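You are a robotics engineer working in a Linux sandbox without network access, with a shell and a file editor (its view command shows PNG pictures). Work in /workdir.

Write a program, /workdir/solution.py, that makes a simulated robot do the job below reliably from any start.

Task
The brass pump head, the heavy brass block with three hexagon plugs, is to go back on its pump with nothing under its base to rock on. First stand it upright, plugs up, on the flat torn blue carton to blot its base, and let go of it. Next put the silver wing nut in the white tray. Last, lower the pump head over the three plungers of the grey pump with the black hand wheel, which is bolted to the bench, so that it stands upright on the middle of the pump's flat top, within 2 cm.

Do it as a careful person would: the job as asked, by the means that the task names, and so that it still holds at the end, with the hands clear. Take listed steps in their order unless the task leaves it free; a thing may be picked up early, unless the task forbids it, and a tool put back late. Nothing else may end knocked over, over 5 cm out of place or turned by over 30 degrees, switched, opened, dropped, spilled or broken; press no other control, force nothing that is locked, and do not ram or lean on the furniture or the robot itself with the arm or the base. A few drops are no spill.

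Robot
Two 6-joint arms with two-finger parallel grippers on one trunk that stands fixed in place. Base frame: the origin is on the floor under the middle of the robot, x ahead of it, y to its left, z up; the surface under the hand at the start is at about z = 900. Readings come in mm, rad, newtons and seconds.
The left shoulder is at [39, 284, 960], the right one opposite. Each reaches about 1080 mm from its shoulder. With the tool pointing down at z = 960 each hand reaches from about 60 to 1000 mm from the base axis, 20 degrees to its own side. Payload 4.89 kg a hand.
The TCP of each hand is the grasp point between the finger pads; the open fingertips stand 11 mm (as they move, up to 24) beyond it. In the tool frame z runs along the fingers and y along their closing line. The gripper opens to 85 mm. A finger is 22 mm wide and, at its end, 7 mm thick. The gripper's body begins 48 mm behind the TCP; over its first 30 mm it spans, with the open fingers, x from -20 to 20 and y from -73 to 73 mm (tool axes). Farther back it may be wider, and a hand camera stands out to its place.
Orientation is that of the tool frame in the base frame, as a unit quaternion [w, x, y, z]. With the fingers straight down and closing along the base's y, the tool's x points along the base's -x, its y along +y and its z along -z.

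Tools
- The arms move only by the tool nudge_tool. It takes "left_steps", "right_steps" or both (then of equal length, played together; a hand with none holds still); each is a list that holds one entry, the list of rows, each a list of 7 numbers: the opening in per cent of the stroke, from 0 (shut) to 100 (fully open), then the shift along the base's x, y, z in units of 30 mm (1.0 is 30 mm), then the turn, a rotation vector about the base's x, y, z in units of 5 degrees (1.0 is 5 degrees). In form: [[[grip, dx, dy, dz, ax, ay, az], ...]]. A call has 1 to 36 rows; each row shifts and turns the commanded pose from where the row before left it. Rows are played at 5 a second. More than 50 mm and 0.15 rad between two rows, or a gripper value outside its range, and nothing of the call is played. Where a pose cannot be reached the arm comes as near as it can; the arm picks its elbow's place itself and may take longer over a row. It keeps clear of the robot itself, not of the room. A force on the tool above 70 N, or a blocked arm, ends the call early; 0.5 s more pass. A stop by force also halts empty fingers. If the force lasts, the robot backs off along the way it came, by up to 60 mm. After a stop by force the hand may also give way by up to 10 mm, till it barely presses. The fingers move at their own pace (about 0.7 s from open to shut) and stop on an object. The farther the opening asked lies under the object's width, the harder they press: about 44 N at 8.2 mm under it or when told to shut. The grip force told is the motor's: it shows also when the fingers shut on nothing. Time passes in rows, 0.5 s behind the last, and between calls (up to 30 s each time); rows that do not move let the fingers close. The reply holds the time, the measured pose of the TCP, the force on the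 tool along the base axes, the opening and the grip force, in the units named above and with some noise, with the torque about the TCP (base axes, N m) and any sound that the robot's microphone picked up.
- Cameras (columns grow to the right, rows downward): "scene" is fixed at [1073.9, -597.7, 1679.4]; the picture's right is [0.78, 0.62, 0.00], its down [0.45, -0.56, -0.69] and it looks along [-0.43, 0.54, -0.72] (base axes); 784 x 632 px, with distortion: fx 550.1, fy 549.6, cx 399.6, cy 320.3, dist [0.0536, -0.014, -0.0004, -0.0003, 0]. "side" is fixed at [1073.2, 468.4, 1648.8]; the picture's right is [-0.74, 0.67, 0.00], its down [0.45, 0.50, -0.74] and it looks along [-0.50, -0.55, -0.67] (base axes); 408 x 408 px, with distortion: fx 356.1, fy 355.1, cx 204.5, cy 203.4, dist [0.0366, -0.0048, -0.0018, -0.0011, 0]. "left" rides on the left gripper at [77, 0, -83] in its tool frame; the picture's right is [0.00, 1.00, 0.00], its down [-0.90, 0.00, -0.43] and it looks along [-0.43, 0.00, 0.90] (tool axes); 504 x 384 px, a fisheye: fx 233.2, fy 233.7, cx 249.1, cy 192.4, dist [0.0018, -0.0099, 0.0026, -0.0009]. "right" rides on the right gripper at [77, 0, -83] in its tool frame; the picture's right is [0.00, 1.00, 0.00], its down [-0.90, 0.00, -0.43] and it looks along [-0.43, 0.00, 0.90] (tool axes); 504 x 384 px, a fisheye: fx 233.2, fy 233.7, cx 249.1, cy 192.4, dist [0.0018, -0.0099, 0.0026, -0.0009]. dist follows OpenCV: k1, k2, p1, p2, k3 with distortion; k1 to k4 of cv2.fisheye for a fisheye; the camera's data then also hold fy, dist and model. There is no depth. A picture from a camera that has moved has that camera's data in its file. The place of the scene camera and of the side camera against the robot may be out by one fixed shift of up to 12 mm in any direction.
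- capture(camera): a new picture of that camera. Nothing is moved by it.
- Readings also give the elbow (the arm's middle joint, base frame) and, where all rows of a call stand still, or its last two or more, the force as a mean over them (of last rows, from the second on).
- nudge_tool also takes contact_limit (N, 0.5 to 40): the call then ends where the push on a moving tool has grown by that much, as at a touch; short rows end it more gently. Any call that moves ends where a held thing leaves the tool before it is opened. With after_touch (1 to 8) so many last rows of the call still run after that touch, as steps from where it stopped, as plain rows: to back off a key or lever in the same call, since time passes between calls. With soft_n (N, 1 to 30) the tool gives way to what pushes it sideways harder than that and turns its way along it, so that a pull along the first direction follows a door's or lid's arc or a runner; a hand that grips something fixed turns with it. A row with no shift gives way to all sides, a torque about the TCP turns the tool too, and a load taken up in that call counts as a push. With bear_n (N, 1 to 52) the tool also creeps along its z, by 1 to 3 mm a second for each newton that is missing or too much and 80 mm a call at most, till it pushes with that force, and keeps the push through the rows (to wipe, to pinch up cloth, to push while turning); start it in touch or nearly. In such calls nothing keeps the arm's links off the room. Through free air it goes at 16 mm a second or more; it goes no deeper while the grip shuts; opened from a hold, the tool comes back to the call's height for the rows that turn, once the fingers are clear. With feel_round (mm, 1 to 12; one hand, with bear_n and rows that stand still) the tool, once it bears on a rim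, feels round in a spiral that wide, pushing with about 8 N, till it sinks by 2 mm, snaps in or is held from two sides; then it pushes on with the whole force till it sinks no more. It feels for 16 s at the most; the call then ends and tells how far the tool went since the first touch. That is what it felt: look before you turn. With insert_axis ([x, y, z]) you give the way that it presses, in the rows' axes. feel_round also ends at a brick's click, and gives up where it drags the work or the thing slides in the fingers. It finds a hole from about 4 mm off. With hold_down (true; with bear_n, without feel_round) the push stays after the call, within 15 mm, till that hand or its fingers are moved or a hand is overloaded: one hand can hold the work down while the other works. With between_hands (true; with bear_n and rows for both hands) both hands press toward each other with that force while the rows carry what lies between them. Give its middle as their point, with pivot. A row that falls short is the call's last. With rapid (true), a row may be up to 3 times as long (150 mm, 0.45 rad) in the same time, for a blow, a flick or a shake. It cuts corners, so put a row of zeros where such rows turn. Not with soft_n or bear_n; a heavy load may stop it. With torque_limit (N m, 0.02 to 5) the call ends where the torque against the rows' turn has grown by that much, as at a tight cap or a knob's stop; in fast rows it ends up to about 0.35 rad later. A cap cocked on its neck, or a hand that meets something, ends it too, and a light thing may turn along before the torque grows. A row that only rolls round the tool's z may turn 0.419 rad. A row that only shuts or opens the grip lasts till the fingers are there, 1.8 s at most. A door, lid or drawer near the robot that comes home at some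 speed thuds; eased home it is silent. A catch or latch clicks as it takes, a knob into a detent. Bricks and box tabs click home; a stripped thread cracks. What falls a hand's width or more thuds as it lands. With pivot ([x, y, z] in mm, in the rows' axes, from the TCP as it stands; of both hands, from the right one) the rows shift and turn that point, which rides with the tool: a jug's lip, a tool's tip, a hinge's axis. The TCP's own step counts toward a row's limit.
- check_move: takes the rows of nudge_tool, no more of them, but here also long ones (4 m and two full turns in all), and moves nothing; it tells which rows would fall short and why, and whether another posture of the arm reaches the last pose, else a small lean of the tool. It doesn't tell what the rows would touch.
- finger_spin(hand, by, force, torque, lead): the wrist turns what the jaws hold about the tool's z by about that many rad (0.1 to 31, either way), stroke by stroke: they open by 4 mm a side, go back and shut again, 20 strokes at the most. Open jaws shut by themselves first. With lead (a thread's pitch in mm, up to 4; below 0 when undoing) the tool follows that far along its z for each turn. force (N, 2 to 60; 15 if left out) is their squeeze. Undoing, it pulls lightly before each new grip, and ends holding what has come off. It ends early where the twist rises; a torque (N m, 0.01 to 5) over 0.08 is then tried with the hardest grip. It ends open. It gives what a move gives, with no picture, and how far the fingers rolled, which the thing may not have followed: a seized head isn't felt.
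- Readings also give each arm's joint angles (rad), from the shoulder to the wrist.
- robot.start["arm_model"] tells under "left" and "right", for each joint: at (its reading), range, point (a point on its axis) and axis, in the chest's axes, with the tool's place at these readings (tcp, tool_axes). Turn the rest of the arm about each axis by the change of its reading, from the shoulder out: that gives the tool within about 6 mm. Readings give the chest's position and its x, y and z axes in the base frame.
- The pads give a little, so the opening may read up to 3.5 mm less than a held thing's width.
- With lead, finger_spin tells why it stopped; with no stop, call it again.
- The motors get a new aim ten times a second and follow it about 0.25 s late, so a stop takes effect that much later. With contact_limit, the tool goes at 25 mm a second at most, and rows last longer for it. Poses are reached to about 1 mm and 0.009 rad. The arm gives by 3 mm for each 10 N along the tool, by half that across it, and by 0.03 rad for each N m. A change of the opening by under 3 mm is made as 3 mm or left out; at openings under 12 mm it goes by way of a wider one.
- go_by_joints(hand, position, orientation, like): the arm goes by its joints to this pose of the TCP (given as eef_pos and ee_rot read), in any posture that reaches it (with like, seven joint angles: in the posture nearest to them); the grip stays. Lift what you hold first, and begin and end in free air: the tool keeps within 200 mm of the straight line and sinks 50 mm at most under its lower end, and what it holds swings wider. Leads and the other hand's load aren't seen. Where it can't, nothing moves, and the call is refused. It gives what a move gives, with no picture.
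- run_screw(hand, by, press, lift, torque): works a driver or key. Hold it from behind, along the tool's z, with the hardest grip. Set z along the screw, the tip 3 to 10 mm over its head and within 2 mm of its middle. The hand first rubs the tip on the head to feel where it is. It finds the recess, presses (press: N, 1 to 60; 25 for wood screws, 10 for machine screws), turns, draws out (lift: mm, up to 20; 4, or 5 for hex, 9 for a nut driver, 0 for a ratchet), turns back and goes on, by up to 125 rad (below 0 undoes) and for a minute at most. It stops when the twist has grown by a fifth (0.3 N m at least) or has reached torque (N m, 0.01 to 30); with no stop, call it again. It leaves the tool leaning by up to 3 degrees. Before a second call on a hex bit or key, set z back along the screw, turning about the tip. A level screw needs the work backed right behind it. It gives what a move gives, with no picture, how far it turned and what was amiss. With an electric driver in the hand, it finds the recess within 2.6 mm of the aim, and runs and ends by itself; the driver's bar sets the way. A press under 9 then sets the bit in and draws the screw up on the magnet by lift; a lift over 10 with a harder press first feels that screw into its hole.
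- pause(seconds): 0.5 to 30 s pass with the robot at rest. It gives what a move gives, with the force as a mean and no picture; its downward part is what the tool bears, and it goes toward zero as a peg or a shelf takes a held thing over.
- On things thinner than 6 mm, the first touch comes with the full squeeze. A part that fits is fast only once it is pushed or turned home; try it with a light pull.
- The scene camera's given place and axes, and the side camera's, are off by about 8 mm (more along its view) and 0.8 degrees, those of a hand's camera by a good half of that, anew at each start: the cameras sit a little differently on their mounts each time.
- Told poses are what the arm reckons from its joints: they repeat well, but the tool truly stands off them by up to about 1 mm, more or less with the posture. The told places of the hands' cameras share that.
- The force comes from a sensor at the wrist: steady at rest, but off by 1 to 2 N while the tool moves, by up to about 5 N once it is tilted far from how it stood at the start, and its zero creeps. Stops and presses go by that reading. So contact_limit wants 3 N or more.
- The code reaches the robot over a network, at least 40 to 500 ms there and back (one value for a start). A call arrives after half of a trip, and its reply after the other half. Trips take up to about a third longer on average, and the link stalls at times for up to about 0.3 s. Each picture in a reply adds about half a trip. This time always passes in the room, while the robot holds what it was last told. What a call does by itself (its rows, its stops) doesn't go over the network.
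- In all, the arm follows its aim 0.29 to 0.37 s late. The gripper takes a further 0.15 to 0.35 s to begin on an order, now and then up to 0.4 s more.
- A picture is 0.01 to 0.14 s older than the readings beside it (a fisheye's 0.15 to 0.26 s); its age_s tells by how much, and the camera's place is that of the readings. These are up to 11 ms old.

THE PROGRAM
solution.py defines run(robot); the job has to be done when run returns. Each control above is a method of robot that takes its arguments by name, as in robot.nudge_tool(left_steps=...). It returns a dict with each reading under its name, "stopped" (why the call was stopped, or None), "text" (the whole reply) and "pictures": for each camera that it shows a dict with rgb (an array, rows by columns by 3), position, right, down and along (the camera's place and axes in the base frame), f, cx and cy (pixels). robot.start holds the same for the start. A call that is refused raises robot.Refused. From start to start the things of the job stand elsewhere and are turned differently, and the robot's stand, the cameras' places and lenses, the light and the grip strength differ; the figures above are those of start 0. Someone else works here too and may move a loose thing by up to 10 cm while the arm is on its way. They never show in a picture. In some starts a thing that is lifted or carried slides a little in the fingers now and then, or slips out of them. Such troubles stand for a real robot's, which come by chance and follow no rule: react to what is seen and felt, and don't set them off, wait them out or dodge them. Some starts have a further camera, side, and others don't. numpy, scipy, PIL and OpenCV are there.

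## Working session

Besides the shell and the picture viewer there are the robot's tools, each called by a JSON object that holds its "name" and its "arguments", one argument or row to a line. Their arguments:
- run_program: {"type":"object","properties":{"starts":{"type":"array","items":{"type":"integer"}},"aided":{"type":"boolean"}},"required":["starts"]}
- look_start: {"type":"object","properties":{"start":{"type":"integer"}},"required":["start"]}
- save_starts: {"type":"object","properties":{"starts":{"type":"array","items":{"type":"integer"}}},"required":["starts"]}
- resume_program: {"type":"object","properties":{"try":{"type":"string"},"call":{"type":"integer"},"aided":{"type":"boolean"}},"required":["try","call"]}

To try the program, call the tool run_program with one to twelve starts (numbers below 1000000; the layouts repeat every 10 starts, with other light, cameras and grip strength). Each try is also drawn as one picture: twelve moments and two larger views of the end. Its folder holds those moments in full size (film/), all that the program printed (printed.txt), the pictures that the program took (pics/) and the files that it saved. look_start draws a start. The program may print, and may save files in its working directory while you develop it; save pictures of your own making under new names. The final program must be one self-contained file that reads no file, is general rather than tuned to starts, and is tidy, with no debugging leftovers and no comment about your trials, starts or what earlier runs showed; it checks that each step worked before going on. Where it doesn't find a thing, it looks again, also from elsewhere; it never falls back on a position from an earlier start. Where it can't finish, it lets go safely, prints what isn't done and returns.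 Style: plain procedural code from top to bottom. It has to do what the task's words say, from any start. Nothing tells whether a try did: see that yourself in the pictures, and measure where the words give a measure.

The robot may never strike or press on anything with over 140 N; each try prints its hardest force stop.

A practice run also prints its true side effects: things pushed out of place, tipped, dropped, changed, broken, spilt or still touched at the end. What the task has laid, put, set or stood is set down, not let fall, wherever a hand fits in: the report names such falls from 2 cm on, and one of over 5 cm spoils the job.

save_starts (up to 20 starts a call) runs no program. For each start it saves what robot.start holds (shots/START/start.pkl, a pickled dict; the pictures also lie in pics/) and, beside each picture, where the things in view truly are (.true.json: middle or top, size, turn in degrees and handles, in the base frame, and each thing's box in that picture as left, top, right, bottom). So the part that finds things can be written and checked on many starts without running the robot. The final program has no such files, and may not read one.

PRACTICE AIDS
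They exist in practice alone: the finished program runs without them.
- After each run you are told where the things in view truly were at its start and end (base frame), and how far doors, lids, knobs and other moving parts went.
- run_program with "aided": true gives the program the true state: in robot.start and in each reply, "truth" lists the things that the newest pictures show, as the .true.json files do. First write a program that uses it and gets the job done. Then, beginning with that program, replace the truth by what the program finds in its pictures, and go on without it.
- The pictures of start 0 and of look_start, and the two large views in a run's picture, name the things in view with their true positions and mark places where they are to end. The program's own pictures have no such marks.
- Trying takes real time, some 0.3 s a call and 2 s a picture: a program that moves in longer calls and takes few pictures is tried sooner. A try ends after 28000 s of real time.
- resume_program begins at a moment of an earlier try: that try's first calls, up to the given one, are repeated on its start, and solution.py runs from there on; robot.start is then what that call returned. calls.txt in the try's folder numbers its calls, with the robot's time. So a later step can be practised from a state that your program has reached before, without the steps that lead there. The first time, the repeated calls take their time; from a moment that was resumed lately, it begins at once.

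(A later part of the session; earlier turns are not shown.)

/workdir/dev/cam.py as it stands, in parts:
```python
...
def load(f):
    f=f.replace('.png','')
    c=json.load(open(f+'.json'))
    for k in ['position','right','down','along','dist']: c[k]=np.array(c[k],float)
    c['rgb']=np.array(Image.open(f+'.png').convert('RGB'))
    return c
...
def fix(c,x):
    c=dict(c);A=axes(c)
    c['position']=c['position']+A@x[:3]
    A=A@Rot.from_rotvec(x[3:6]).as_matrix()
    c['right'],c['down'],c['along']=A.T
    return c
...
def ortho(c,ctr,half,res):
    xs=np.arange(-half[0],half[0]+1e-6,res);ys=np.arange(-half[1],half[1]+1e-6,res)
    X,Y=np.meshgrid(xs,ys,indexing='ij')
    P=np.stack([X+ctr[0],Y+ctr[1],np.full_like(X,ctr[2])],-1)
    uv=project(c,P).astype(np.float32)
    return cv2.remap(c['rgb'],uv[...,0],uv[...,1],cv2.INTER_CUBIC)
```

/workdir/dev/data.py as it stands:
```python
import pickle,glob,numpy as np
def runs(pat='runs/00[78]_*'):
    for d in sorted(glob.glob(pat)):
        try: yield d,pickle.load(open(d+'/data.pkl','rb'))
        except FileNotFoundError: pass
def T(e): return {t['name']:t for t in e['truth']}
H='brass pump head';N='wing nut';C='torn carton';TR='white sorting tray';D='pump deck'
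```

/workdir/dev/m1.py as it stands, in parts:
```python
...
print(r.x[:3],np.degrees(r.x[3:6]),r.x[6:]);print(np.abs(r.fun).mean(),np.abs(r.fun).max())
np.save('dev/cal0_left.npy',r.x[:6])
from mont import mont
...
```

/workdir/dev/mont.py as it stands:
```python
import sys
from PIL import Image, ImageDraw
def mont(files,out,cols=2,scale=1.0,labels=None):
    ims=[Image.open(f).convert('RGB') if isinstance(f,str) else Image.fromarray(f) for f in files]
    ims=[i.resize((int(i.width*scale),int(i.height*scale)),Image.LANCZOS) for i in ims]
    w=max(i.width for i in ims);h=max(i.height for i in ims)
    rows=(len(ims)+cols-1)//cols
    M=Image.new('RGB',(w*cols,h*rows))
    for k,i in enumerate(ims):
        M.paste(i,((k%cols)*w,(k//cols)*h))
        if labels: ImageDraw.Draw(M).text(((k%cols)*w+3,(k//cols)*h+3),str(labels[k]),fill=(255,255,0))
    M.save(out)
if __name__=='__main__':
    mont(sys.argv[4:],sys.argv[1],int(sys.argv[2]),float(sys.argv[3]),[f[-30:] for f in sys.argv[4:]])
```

View /workdir/view/a.png

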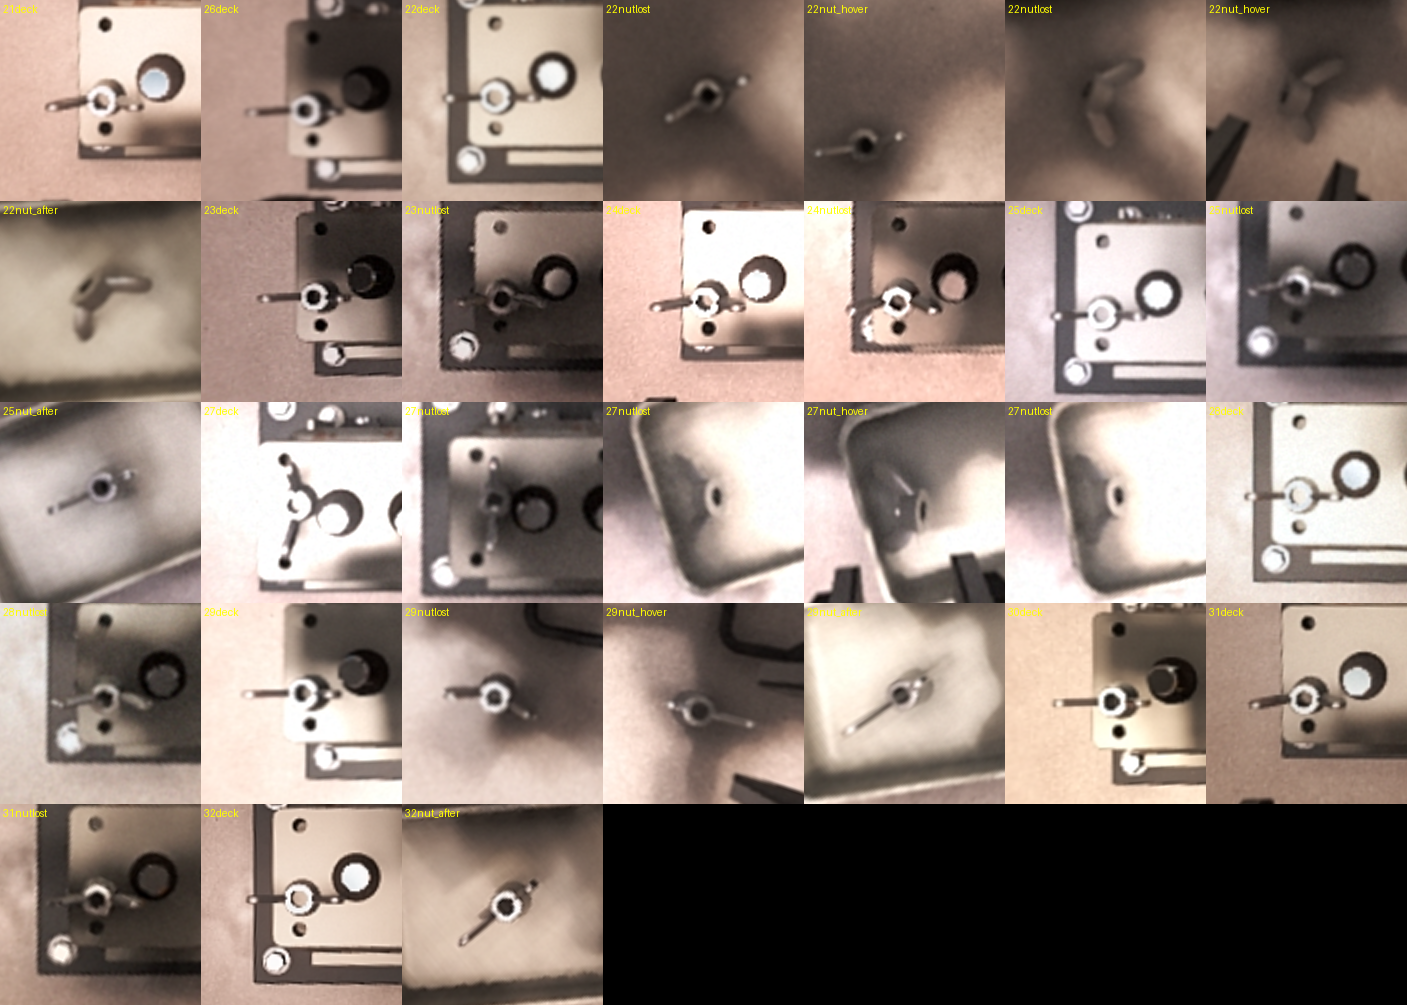

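```bash
cd /workdir; cat > dev/p1_geo.py <<'E'
"""Blot the brass pump head on the carton, put the wing nut in the tray, seat the head on its pump.

Lengths are in mm and angles in degrees. A pose is a 4 x 4 matrix in the base frame.
"""
import itertools

import cv2
import numpy as np
from scipy import ndimage, sparse
from scipy.optimize import least_squares
from scipy.spatial.transform import Rotation

BENCH = 900.0
UP = np.array([0.0, 0.0, 1.0])
SIDE = {'left': 1, 'right': -1}

state = {}


# ---------------------------------------------------------------- poses

def turn(axis, degrees):
    pose = np.eye(4)
    pose[:3, :3] = Rotation.from_euler(axis, degrees, degrees=True).as_matrix()
    return pose


def shift(x, y, z):
    pose = np.eye(4)
    pose[:3, 3] = x, y, z
    return pose


def placed(point, yaw):
    return shift(*point) @ turn('z', yaw)


def apply(pose, points):
    return np.asarray(points, float) @ pose[:3, :3].T + pose[:3, 3]


def nudged(pose, change):
    """The pose moved by change[:3] and turned by the rotation vector change[3:], in its own axes."""
    step = shift(*change[:3])
    step[:3, :3] = cv2.Rodrigues(np.radians(np.asarray(change[3:], float)))[0]
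    return pose @ step


def yaw_of(pose):
    return np.degrees(np.arctan2(pose[1, 0], pose[0, 0]))


def tilt_of(pose):
    return np.degrees(np.arccos(np.clip(pose[2, 2], -1, 1)))


def wrapped(degrees):
    return (degrees + 180) % 360 - 180


def apart(a, b):
    """Level distance between two poses."""
    return np.linalg.norm(a[:2, 3] - b[:2, 3])


def unit(vectors):
    return vectors / (np.linalg.norm(vectors, axis=-1, keepdims=True) + 1e-9)


# ---------------------------------------------------------------- shapes of the things

def ring(x, y, z, radius, count=24):
    angles = np.arange(count) * 2 * np.pi / count
    return np.c_[x + radius * np.cos(angles), y + radius * np.sin(angles), np.full(count, float(z))]


def post(x, y, bottom, top, radius):
    return np.r_[ring(x, y, bottom, radius), ring(x, y, top, radius)]


def pipe(start, end, z, radius):
    return post(z, 0, start, end, radius)[:, ::-1]


def rounded_box(length, width, z, radius):
    corner = ring(0, 0, z, radius, 16)
    signs = [(1, 1), (-1, 1), (-1, -1), (1, -1)]
    return np.concatenate([corner[np.arange(4 * k, 4 * k + 5) % 16]
                           + [sx * (length / 2 - radius), sy * (width / 2 - radius), 0]
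                           for k, (sx, sy) in enumerate(signs)])


def edges(loops, spacing):
    """Evenly spread points on closed loops, each with its direction: an n x 6 array."""
    found = []
    for loop in loops:
        loop = np.r_[loop, loop[:1]]
        sides = np.diff(loop, axis=0)
        way = np.r_[0, np.cumsum(np.linalg.norm(sides, axis=1))]
        count = max(8, round(way[-1] / spacing))
        at = (np.arange(count) + 0.5) * way[-1] / count
        side = np.searchsorted(way, at) - 1
        along = unit(sides[side])
        found.append(np.c_[loop[side] + along * (at - way[side])[:, None], along])
    return np.concatenate(found)


# Head and deck share their axes: x along the three plungers, y toward the fifth bolt hole, z up.
BOLTS = [(-54, -22), (54, -22), (-54, 22), (54, 22), (0, 22)]
PLUNGERS = [(-30, 0), (0, 0), (30, 0)]


def head_solids(v):
    return ([np.r_[rounded_box(v[0], v[1], 0, 5), rounded_box(v[0], v[1], v[2], 5)],
             pipe(-v[3], v[3], v[4], v[5]), pipe(-v[6], v[6], v[4], v[7])]
            + [post(x, y, 8, v[8], v[9]) for x, y in BOLTS]
            + [post(x, y, 8, v[10], v[11]) for x, y in PLUNGERS]
            + [post(x, y, 20, v[12], v[13]) for x, y in PLUNGERS]
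            + [post(x, y, 48, v[14], v[15]) for x, y in PLUNGERS])


DIMS = [132, 58, 8, 56, 37, 9, 66, 7.7, 24, 6.2, 24, 15.5, 48, 12.7, 57, 10.2]
HEAD = head_solids(DIMS)
HEAD_HOLES = edges([ring(x, y, 24, 3) for x, y in BOLTS], 1.2)
DECK_EDGES = np.r_[edges([rounded_box(132, 60, 0, 5)], 3),
                   edges([ring(x, y, 0, 3) for x, y in BOLTS], 1.2)]


# ---------------------------------------------------------------- pictures

def camera_pose(view):
    return nudged(view['told'], state['mount'][view['name']])


def project(view, points, camera=None):
    """Pixels at which points of the base frame show."""
    camera = camera_pose(view) if camera is None else camera
    x, y, z = np.moveaxis((points - camera[:3, 3]) @ camera[:3, :3], -1, 0)
    k = view['dist']
    if view['model'] == 'fisheye':
        radius = np.hypot(x, y) + 1e-9
        angle = np.arctan2(radius, z)
        scale = angle * np.polyval([*k[::-1], 1], angle ** 2) / radius
    else:
        z = np.maximum(z, 1)
        scale = np.polyval([k[1], k[0], 1], np.minimum((x * x + y * y) / z ** 2, 2)) / z
    return np.stack([view['f'] * x * scale + view['cx'], view['fy'] * y * scale + view['cy']], -1)


def sample(image, pixels):
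    pixels = pixels.astype(np.float32)
    return cv2.remap(image, pixels[..., 0], pixels[..., 1], cv2.INTER_LINEAR)


def grid(middle, half, step):
    """Points of a level square; the first index runs along x, the second along y."""
    offsets = np.arange(-half, half + step / 2, step)
    x, y = np.meshgrid(offsets, offsets, indexing='ij')
    return np.stack([x, y, 0 * x], -1) + middle


def prepare(name, picture):
    """A picture with its camera, its log brightness, and its colours as told from the bench's."""
    view = dict(picture, name=name, told=shift(*picture['position']))
    view['told'][:3, :3] = np.array([picture['right'], picture['down'], picture['along']]).T
    log = np.log(cv2.GaussianBlur(picture['rgb'].astype(np.float32), (0, 0), 0.7) + 12)
    view['light'] = log.mean(2)
    rows, columns = np.indices(view['light'].shape)
    view['valid'] = np.float32((np.hypot(columns - view['cx'], rows - view['cy']) < 1.03 * view['f'])
                               | (view['model'] != 'fisheye'))
    colour = log - view['light'][..., None]
    if name not in state['bench colour']:
        pixels = project(view, grid([600, 0, BENCH], 300, 10))
        seen = sample(view['valid'], pixels) > 0.99
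        light = sample(view['light'], pixels)[seen]
        plain = (light > np.percentile(light, 30)) & (light < np.percentile(light, 80))
        state['bench colour'][name] = np.median(sample(colour, pixels)[seen][plain], axis=0)
    view['colour'] = colour - state['bench colour'][name]
    view['brass'] = np.clip((view['colour'] @ np.float32([-0.2, 1.2, -1]) - 0.1) / 0.3, 0, 1)
    return view


# ---------------------------------------------------------------- fitting shapes to pictures

def outline(view, solids, pose, spacing=2.5):
    """Edge points, in the thing's axes, of the silhouette of convex solids."""
    eye = apply(np.linalg.inv(pose), camera_pose(view)[:3, 3])
    axes = np.linalg.svd([unit(solids[0].mean(0) - eye)])[2]
    axes[0] *= np.sign(axes[0] @ -eye)
    axes[2] = np.cross(axes[0], axes[1])

    def flat(points):
        seen = (points - eye) @ axes.T
        return seen[:, 1:] / np.maximum(seen[:, :1], 5)

    spread = flat(np.concatenate(solids))
    low, scale = spread.min(0), 280 / np.ptp(spread, axis=0).max()
    mask, loops = np.zeros((300, 300), np.uint8), []
    for solid in solids:
        corners = np.float32((flat(solid) - low) * scale + 10)
        hull = cv2.convexHull(corners, returnPoints=False).ravel()
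        cv2.fillConvexPoly(mask, np.int32(corners[hull] * 16), 1, shift=4)
        loops.append(solid[hull])
    rim = edges(loops, spacing)
    at = flat(rim[:, :3])
    outward = unit(flat(rim[:, :3] + rim[:, 3:]) - at) @ [[0, -1], [1, 0]]
    beside = np.int32((at - low) * scale + 10.5 + 2.5 * outward)
    return rim[mask[beside[:, 1], beside[:, 0]] == 0]


def edge_pixels(view, rim, pose):
    """Where edge points show, and their normals in the picture (outward on a silhouette)."""
    pixels, ahead = project(view, apply(pose, [rim[:, :3], rim[:, :3] + 0.5 * rim[:, 3:]]))
    return pixels, unit(ahead - pixels) @ [[0, -1], [1, 0]]


def snap(view, rim, pose, reach, layer):
    """Move edge points along their normals to where the brass ends or the brightness steps."""
    pixels, normals = edge_pixels(view, rim, pose)
    steps = np.arange(-reach - 2, reach + 2.1, 0.5)
    lines = pixels[:, None] + normals[:, None] * steps[:, None]
    profile = sample(view[layer], lines)
    if layer == 'brass':
        inside = ndimage.uniform_filter1d(profile, 2 * reach + 1, axis=1, origin=reach, mode='nearest')
        drop = (profile[:, :-8] - profile[:, 8:] + profile[:, 3:-5] - profile[:, 5:-3]) * inside[:, 4:-4]
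        least = 0.3
    else:
        drop = np.abs(profile[:, 3:-5] - profile[:, 5:-3])
        least = 0.04
    best = np.argmax(drop * (1 - 0.4 * (steps[4:-4] / reach) ** 2), axis=1).clip(1, drop.shape[1] - 2)
    before, peak, after = (drop[np.arange(len(rim)), best + k] for k in (-1, 0, 1))
    offset = steps[best + 4] + 0.25 * np.clip((after - before) / (2 * peak - before - after + 1e-6), -1, 1)
    good = (peak > least) & (peak >= np.maximum(before, after)) & (sample(view['valid'], lines).min(1) > 0.99)
    return np.c_[rim[:, :3], pixels + normals * offset[:, None], normals][good]


def misfit(view, marks, pose, camera=None):
    """Pixels by which snapped edge points miss their places."""
    return ((project(view, apply(pose, marks[:, :3]), camera) - marks[:, 3:5]) * marks[:, 5:]).sum(1)
E
cat > dev/t1.py <<'E'
from p1_geo import *
import p1_geo as G, cam, glob
from mont import mont
np.set_printoptions(precision=2, suppress=True, linewidth=200)
c=np.load('dev/cal0_left.npy')
state.update({'mount':{'left':np.r_[c[:3],np.degrees(c[3:])]},'bench colour':{}})
prepare('left',cam.load('runs/003_start0/pics/000_left'))
fs=[f'runs/003_start0/pics/{k}_left' for k in '002 004 007 009 012 014 019 027'.split()]+[f'runs/005_start0/pics/{k}_left' for k in '003 007'.split()]
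V=[prepare('left',cam.load(f)) for f in fs]
pose=placed([550,150,900],90)
# the silhouette points follow the dims through a local linear map: refit by coordinate search
def cost(v,poses):
    S=head_solids(v);t=[]
    for w,p in zip(V,poses):
        m=snap(w,outline(w,S,p,1.5),p,4,'brass');t.append(misfit(w,m,p))
    t=np.concatenate(t);return np.minimum(np.abs(t),2).mean()
v=np.array(DIMS,float);poses=[pose]*len(V)
for it in range(3):
    for k,w in enumerate(V):
        p=poses[k];m=np.r_[snap(w,outline(w,head_solids(v),p),p,5,'brass')]
        x=least_squares(lambda x:np.r_[misfit(w,m,nudged(p,[*x,0,0,0,0])),x],[0,0],loss='cauchy').x;poses[k]=nudged(p,[*x,0,0,0,0])
    for i in range(len(v)):
        cs=[(cost(v+np.eye(len(v))[i]*d,poses)+0.001*abs(d),d) for d in(-1.5,-.7,-.3,0,.3,.7,1.5)];v[i]+=min(cs)[1]
    print(v,cost(v,poses))
ims=[]
for w,p in list(zip(V,poses)):
    if len(ims)>5 or w is V[1] or w is V[2] or w is V[6] or w is V[4]: continue
    im=cv2.resize(w['rgb'],None,fx=3,fy=3,interpolation=cv2.INTER_CUBIC)
    px,n=edge_pixels(w,np.r_[outline(w,head_solids(v),p),HEAD_HOLES],p)
    for a,b in zip(px,n): cv2.line(im,tuple(np.int32(a*3+1.5)),tuple(np.int32(a*3+1.5+b*3)),(0,0,255))
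    c=np.int32(px.mean(0)*3).clip(260,[1250,890]);ims.append(im[c[1]-260:c[1]+260,c[0]-260:c[0]+260])
mont(ims,'view/a.png',3)
E
time python3 dev/t1.py
```

```text
[131.3  56.5   8.7  54.5  35.5   9.3  65.3   7.7  22.5   6.2  24.   15.5  46.5  11.2  55.5   9.9] 0.5639492258636334
[131.3  56.5   8.   54.2  35.5   9.3  65.    7.7  22.5   6.2  24.   15.5  48.   11.2  55.2   9.6] 0.49728253647683596
[131.3  56.5   8.3  53.9  35.5   9.3  65.    7.7  22.5   5.9  24.   15.5  48.   11.2  55.2   9.6] 0.4928981634156253
real	0m16.431s
user	0m15.806s
sys	0m0.231s
```

View /workdir/view/a.png

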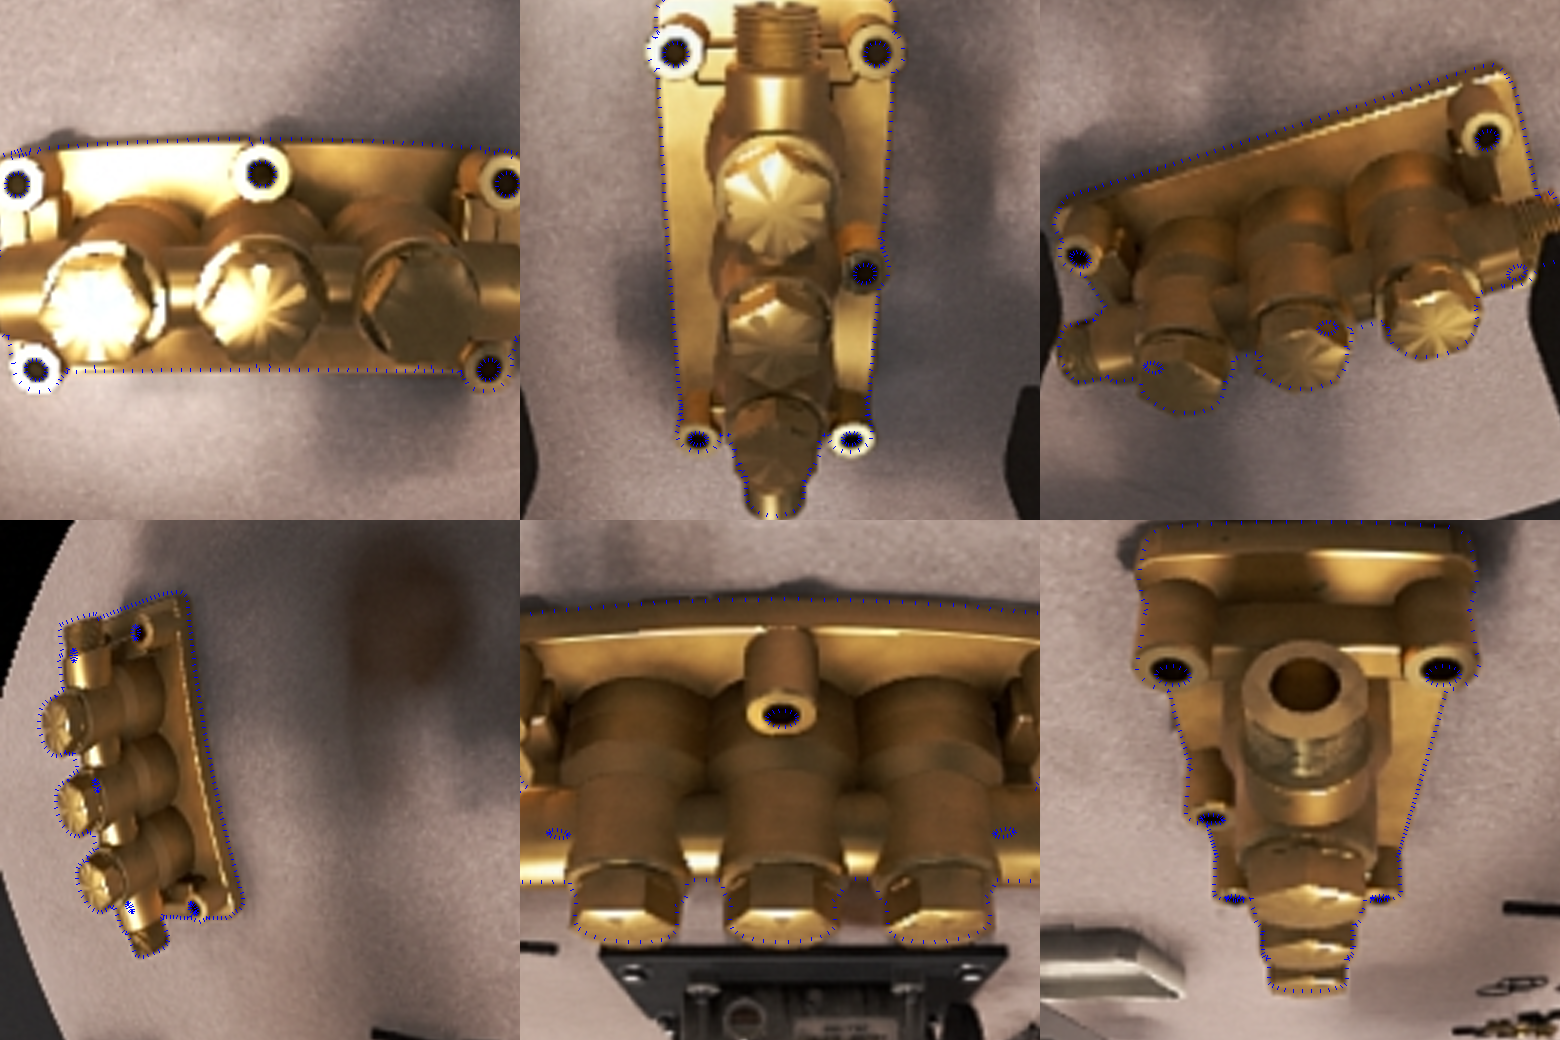

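```bash
cd /workdir; cat > dev/m2.py <<'E'
from cam import *
from mont import mont
x=np.load('dev/cal0_left.npy')
def G(im,s):
    im=im.copy()
    for k in range(0,max(im.shape[:2]),s):
        if k<im.shape[1]: im[::6,k]=(0,255,0)
        if k<im.shape[0]: im[k,::6]=(0,255,0)
    return im
L=lambda f:fix(load(f),x)
P='runs/003_start0/pics/'
ims=[G(ortho(L(P+'019_left'),(790,160,908),(100,100),0.5),20),G(ortho(L(P+'022_left'),(790,160,908),(100,100),0.5),20),
 G(ortho(L(P+'019_left'),(799,107,992),(20,20),0.1),50),G(ortho(L(P+'019_left'),(799,107,1000),(20,20),0.1),50)]
for c in (L('runs/005_start0/pics/012_left'),L(P+'024_left')):
    ys,zs=np.meshgrid(np.arange(87,127.01,.1),np.arange(1012,971.99,-.1))
    uv=project(c,np.stack([0*ys+799,ys,zs],-1)).astype(np.float32)
    ims.append(G(cv2.remap(c['rgb'],uv[...,0],uv[...,1],cv2.INTER_CUBIC),50))
ims+=[G(ortho(load(P+'029_right'),(860,-331,914),(100,100),0.5),20),G(ortho(load(P+'032_right'),(425,-48,918),(100,100),0.5),20)]
mont(ims,'view/a.png',4)
E
python3 dev/m2.py; python3 - <<'E'
import sys; sys.path.insert(0,'/workdir/dev')
from data import *
seen={}
for d,D_ in runs('/workdir/runs/008_start30'):
    for e in D_[1:]:
        for t in e['truth']:
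            if t['name'] not in seen and 'size' in t and 'centre' in t and max(t['size'])>45: seen[t['name']]=t;print(t['name'],np.array(t['centre'])-[790,160,900],t['size'],t.get('yaw'))
E
```

```text
brass pump head [-240.  -10.   24.] [132.0, 58.0, 48.0] -90.0
torn carton [  70. -491.    8.] [78.0, 116.0, 15.0] -4.0
white sorting tray [-365. -208.    9.] [110.0, 80.0, 18.0] -169.0
seal carrier [  30. -605.    6.] [46.0, 46.0, 12.0] -90.0
hex key [-110. -125.    2.] [95.0, 36.0, 5.0] -10.0
steel parts tray [190.  30.  11.] [130.0, 90.0, 22.0] -90.0
```

View /workdir/view/a.png

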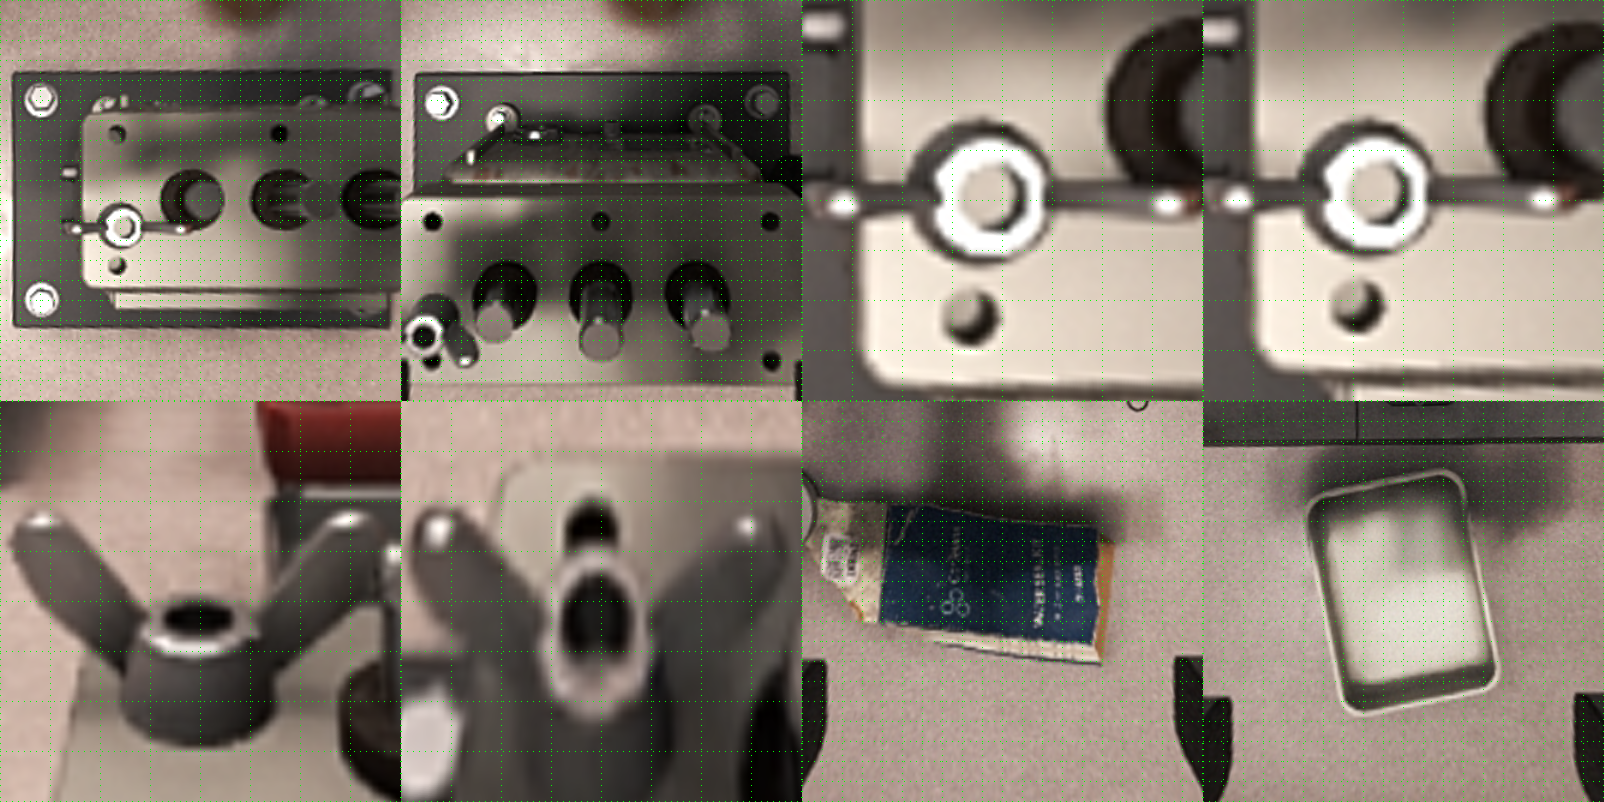

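```bash
cd /workdir; ls dev runs shots; cat dev/p1_geo.py
```

```text
dev:
cal0_left.npy
cam.py
data.py
e1.py
kin.py
lib.py
m1.py
m2.py
mont.py
p1_geo.py
t1.py
trouble.py
v1.py

runs:
002_start0
003_start0
004_start0
005_start0
006_start0
007_start21
007_start26
008_start22
008_start23
008_start24
008_start25
008_start27
008_start28
008_start29
008_start30
008_start31
008_start32

shots:
0
1
10
11
12
13
14
15
16
17
18
19
2
3
4
5
6
7
8
9
"""Blot the brass pump head on the carton, put the wing nut in the tray, seat the head on its pump.

Lengths are in mm and angles in degrees. A pose is a 4 x 4 matrix in the base frame.
"""
import itertools

import cv2
import numpy as np
from scipy import ndimage, sparse
from scipy.optimize import least_squares
from scipy.spatial.transform import Rotation

BENCH = 900.0
UP = np.array([0.0, 0.0, 1.0])
SIDE = {'left': 1, 'right': -1}

state = {}


# ---------------------------------------------------------------- poses

def turn(axis, degrees):
    pose = np.eye(4)
    pose[:3, :3] = Rotation.from_euler(axis, degrees, degrees=True).as_matrix()
    return pose


def shift(x, y, z):
    pose = np.eye(4)
    pose[:3, 3] = x, y, z
    return pose


def placed(point, yaw):
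    return shift(*point) @ turn('z', yaw)


def apply(pose, points):
    return np.asarray(points, float) @ pose[:3, :3].T + pose[:3, 3]


def nudged(pose, change):
    """The pose moved by change[:3] and turned by the rotation vector change[3:], in its own axes."""
    step = shift(*change[:3])
    step[:3, :3] = cv2.Rodrigues(np.radians(np.asarray(change[3:], float)))[0]
    return pose @ step


def yaw_of(pose):
    return np.degrees(np.arctan2(pose[1, 0], pose[0, 0]))


def tilt_of(pose):
    return np.degrees(np.arccos(np.clip(pose[2, 2], -1, 1)))


def wrapped(degrees):
    return (degrees + 180) % 360 - 180


def apart(a, b):
    """Level distance between two poses."""
    return np.linalg.norm(a[:2, 3] - b[:2, 3])


def unit(vectors):
    return vectors / (np.linalg.norm(vectors, axis=-1, keepdims=True) + 1e-9)


# ---------------------------------------------------------------- shapes of the things

def ring(x, y, z, radius, count=24):
    angles = np.arange(count) * 2 * np.pi / count
    return np.c_[x + radius * np.cos(angles), y + radius * np.sin(angles), np.full(count, float(z))]


def post(x, y, bottom, top, radius):
    return np.r_[ring(x, y, bottom, radius), ring(x, y, top, radius)]


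def pipe(start, end, z, radius):
    return post(z, 0, start, end, radius)[:, ::-1]


def rounded_box(length, width, z, radius):
    corner = ring(0, 0, z, radius, 16)
    signs = [(1, 1), (-1, 1), (-1, -1), (1, -1)]
    return np.concatenate([corner[np.arange(4 * k, 4 * k + 5) % 16]
                           + [sx * (length / 2 - radius), sy * (width / 2 - radius), 0]
                           for k, (sx, sy) in enumerate(signs)])


def edges(loops, spacing):
    """Evenly spread points on closed loops, each with its direction: an n x 6 array."""
    found = []
    for loop in loops:
        loop = np.r_[loop, loop[:1]]
        sides = np.diff(loop, axis=0)
        way = np.r_[0, np.cumsum(np.linalg.norm(sides, axis=1))]
        count = max(8, round(way[-1] / spacing))
        at = (np.arange(count) + 0.5) * way[-1] / count
        side = np.searchsorted(way, at) - 1
        along = unit(sides[side])
        found.append(np.c_[loop[side] + along * (at - way[side])[:, None], along])
    return np.concatenate(found)


# Head and deck share their axes: x along the three plungers, y toward the fifth bolt hole, z up.
BOLTS = [(-54, -22), (54, -22), (-54, 22), (54, 22), (0, 22)]
PLUNGERS = [(-30, 0), (0, 0), (30, 0)]


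def head_solids(v):
    return ([np.r_[rounded_box(v[0], v[1], 0, 5), rounded_box(v[0], v[1], v[2], 5)],
             pipe(-v[3], v[3], v[4], v[5]), pipe(-v[6], v[6], v[4], v[7])]
            + [post(x, y, 8, v[8], v[9]) for x, y in BOLTS]
            + [post(x, y, 8, v[10], v[11]) for x, y in PLUNGERS]
            + [post(x, y, 20, v[12], v[13]) for x, y in PLUNGERS]
            + [post(x, y, 48, v[14], v[15]) for x, y in PLUNGERS])


DIMS = [132, 58, 8, 56, 37, 9, 66, 7.7, 24, 6.2, 24, 15.5, 48, 12.7, 57, 10.2]
HEAD = head_solids(DIMS)
HEAD_HOLES = edges([ring(x, y, 24, 3) for x, y in BOLTS], 1.2)
DECK_EDGES = np.r_[edges([rounded_box(132, 60, 0, 5)], 3),
                   edges([ring(x, y, 0, 3) for x, y in BOLTS], 1.2)]


# ---------------------------------------------------------------- pictures

def camera_pose(view):
    return nudged(view['told'], state['mount'][view['name']])


def project(view, points, camera=None):
    """Pixels at which points of the base frame show."""
    camera = camera_pose(view) if camera is None else camera
    x, y, z = np.moveaxis((points - camera[:3, 3]) @ camera[:3, :3], -1, 0)
    k = view['dist']
    if view['model'] == 'fisheye':
        radius = np.hypot(x, y) + 1e-9
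        angle = np.arctan2(radius, z)
        scale = angle * np.polyval([*k[::-1], 1], angle ** 2) / radius
    else:
        z = np.maximum(z, 1)
        scale = np.polyval([k[1], k[0], 1], np.minimum((x * x + y * y) / z ** 2, 2)) / z
    return np.stack([view['f'] * x * scale + view['cx'], view['fy'] * y * scale + view['cy']], -1)


def sample(image, pixels):
    pixels = pixels.astype(np.float32)
    return cv2.remap(image, pixels[..., 0], pixels[..., 1], cv2.INTER_LINEAR)


def grid(middle, half, step):
    """Points of a level square; the first index runs along x, the second along y."""
    offsets = np.arange(-half, half + step / 2, step)
    x, y = np.meshgrid(offsets, offsets, indexing='ij')
    return np.stack([x, y, 0 * x], -1) + middle


def prepare(name, picture):
    """A picture with its camera, its log brightness, and its colours as told from the bench's."""
    view = dict(picture, name=name, told=shift(*picture['position']))
    view['told'][:3, :3] = np.array([picture['right'], picture['down'], picture['along']]).T
    log = np.log(cv2.GaussianBlur(picture['rgb'].astype(np.float32), (0, 0), 0.7) + 12)
    view['light'] = log.mean(2)
    rows, columns = np.indices(view['light'].shape)
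    view['valid'] = np.float32((np.hypot(columns - view['cx'], rows - view['cy']) < 1.03 * view['f'])
                               | (view['model'] != 'fisheye'))
    colour = log - view['light'][..., None]
    if name not in state['bench colour']:
        pixels = project(view, grid([600, 0, BENCH], 300, 10))
        seen = sample(view['valid'], pixels) > 0.99
        light = sample(view['light'], pixels)[seen]
        plain = (light > np.percentile(light, 30)) & (light < np.percentile(light, 80))
        state['bench colour'][name] = np.median(sample(colour, pixels)[seen][plain], axis=0)
    view['colour'] = colour - state['bench colour'][name]
    view['brass'] = np.clip((view['colour'] @ np.float32([-0.2, 1.2, -1]) - 0.1) / 0.3, 0, 1)
    return view


# ---------------------------------------------------------------- fitting shapes to pictures

def outline(view, solids, pose, spacing=2.5):
    """Edge points, in the thing's axes, of the silhouette of convex solids."""
    eye = apply(np.linalg.inv(pose), camera_pose(view)[:3, 3])
    axes = np.linalg.svd([unit(solids[0].mean(0) - eye)])[2]
    axes[0] *= np.sign(axes[0] @ -eye)
    axes[2] = np.cross(axes[0], axes[1])

    def flat(points):
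        seen = (points - eye) @ axes.T
        return seen[:, 1:] / np.maximum(seen[:, :1], 5)

    spread = flat(np.concatenate(solids))
    low, scale = spread.min(0), 280 / np.ptp(spread, axis=0).max()
    mask, loops = np.zeros((300, 300), np.uint8), []
    for solid in solids:
        corners = np.float32((flat(solid) - low) * scale + 10)
        hull = cv2.convexHull(corners, returnPoints=False).ravel()
        cv2.fillConvexPoly(mask, np.int32(corners[hull] * 16), 1, shift=4)
        loops.append(solid[hull])
    rim = edges(loops, spacing)
    at = flat(rim[:, :3])
    outward = unit(flat(rim[:, :3] + rim[:, 3:]) - at) @ [[0, -1], [1, 0]]
    beside = np.int32((at - low) * scale + 10.5 + 2.5 * outward)
    return rim[mask[beside[:, 1], beside[:, 0]] == 0]


def edge_pixels(view, rim, pose):
    """Where edge points show, and their normals in the picture (outward on a silhouette)."""
    pixels, ahead = project(view, apply(pose, [rim[:, :3], rim[:, :3] + 0.5 * rim[:, 3:]]))
    return pixels, unit(ahead - pixels) @ [[0, -1], [1, 0]]


def snap(view, rim, pose, reach, layer):
    """Move edge points along their normals to where the brass ends or the brightness steps."""
    pixels, normals = edge_pixels(view, rim, pose)
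    steps = np.arange(-reach - 2, reach + 2.1, 0.5)
    lines = pixels[:, None] + normals[:, None] * steps[:, None]
    profile = sample(view[layer], lines)
    if layer == 'brass':
        inside = ndimage.uniform_filter1d(profile, 2 * reach + 1, axis=1, origin=reach, mode='nearest')
        drop = (profile[:, :-8] - profile[:, 8:] + profile[:, 3:-5] - profile[:, 5:-3]) * inside[:, 4:-4]
        least = 0.3
    else:
        drop = np.abs(profile[:, 3:-5] - profile[:, 5:-3])
        least = 0.04
    best = np.argmax(drop * (1 - 0.4 * (steps[4:-4] / reach) ** 2), axis=1).clip(1, drop.shape[1] - 2)
    before, peak, after = (drop[np.arange(len(rim)), best + k] for k in (-1, 0, 1))
    offset = steps[best + 4] + 0.25 * np.clip((after - before) / (2 * peak - before - after + 1e-6), -1, 1)
    good = (peak > least) & (peak >= np.maximum(before, after)) & (sample(view['valid'], lines).min(1) > 0.99)
    return np.c_[rim[:, :3], pixels + normals * offset[:, None], normals][good]


def misfit(view, marks, pose, camera=None):
    """Pixels by which snapped edge points miss their places."""
    return ((project(view, apply(pose, marks[:, :3]), camera) - marks[:, 3:5]) * marks[:, 5:]).sum(1)
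```

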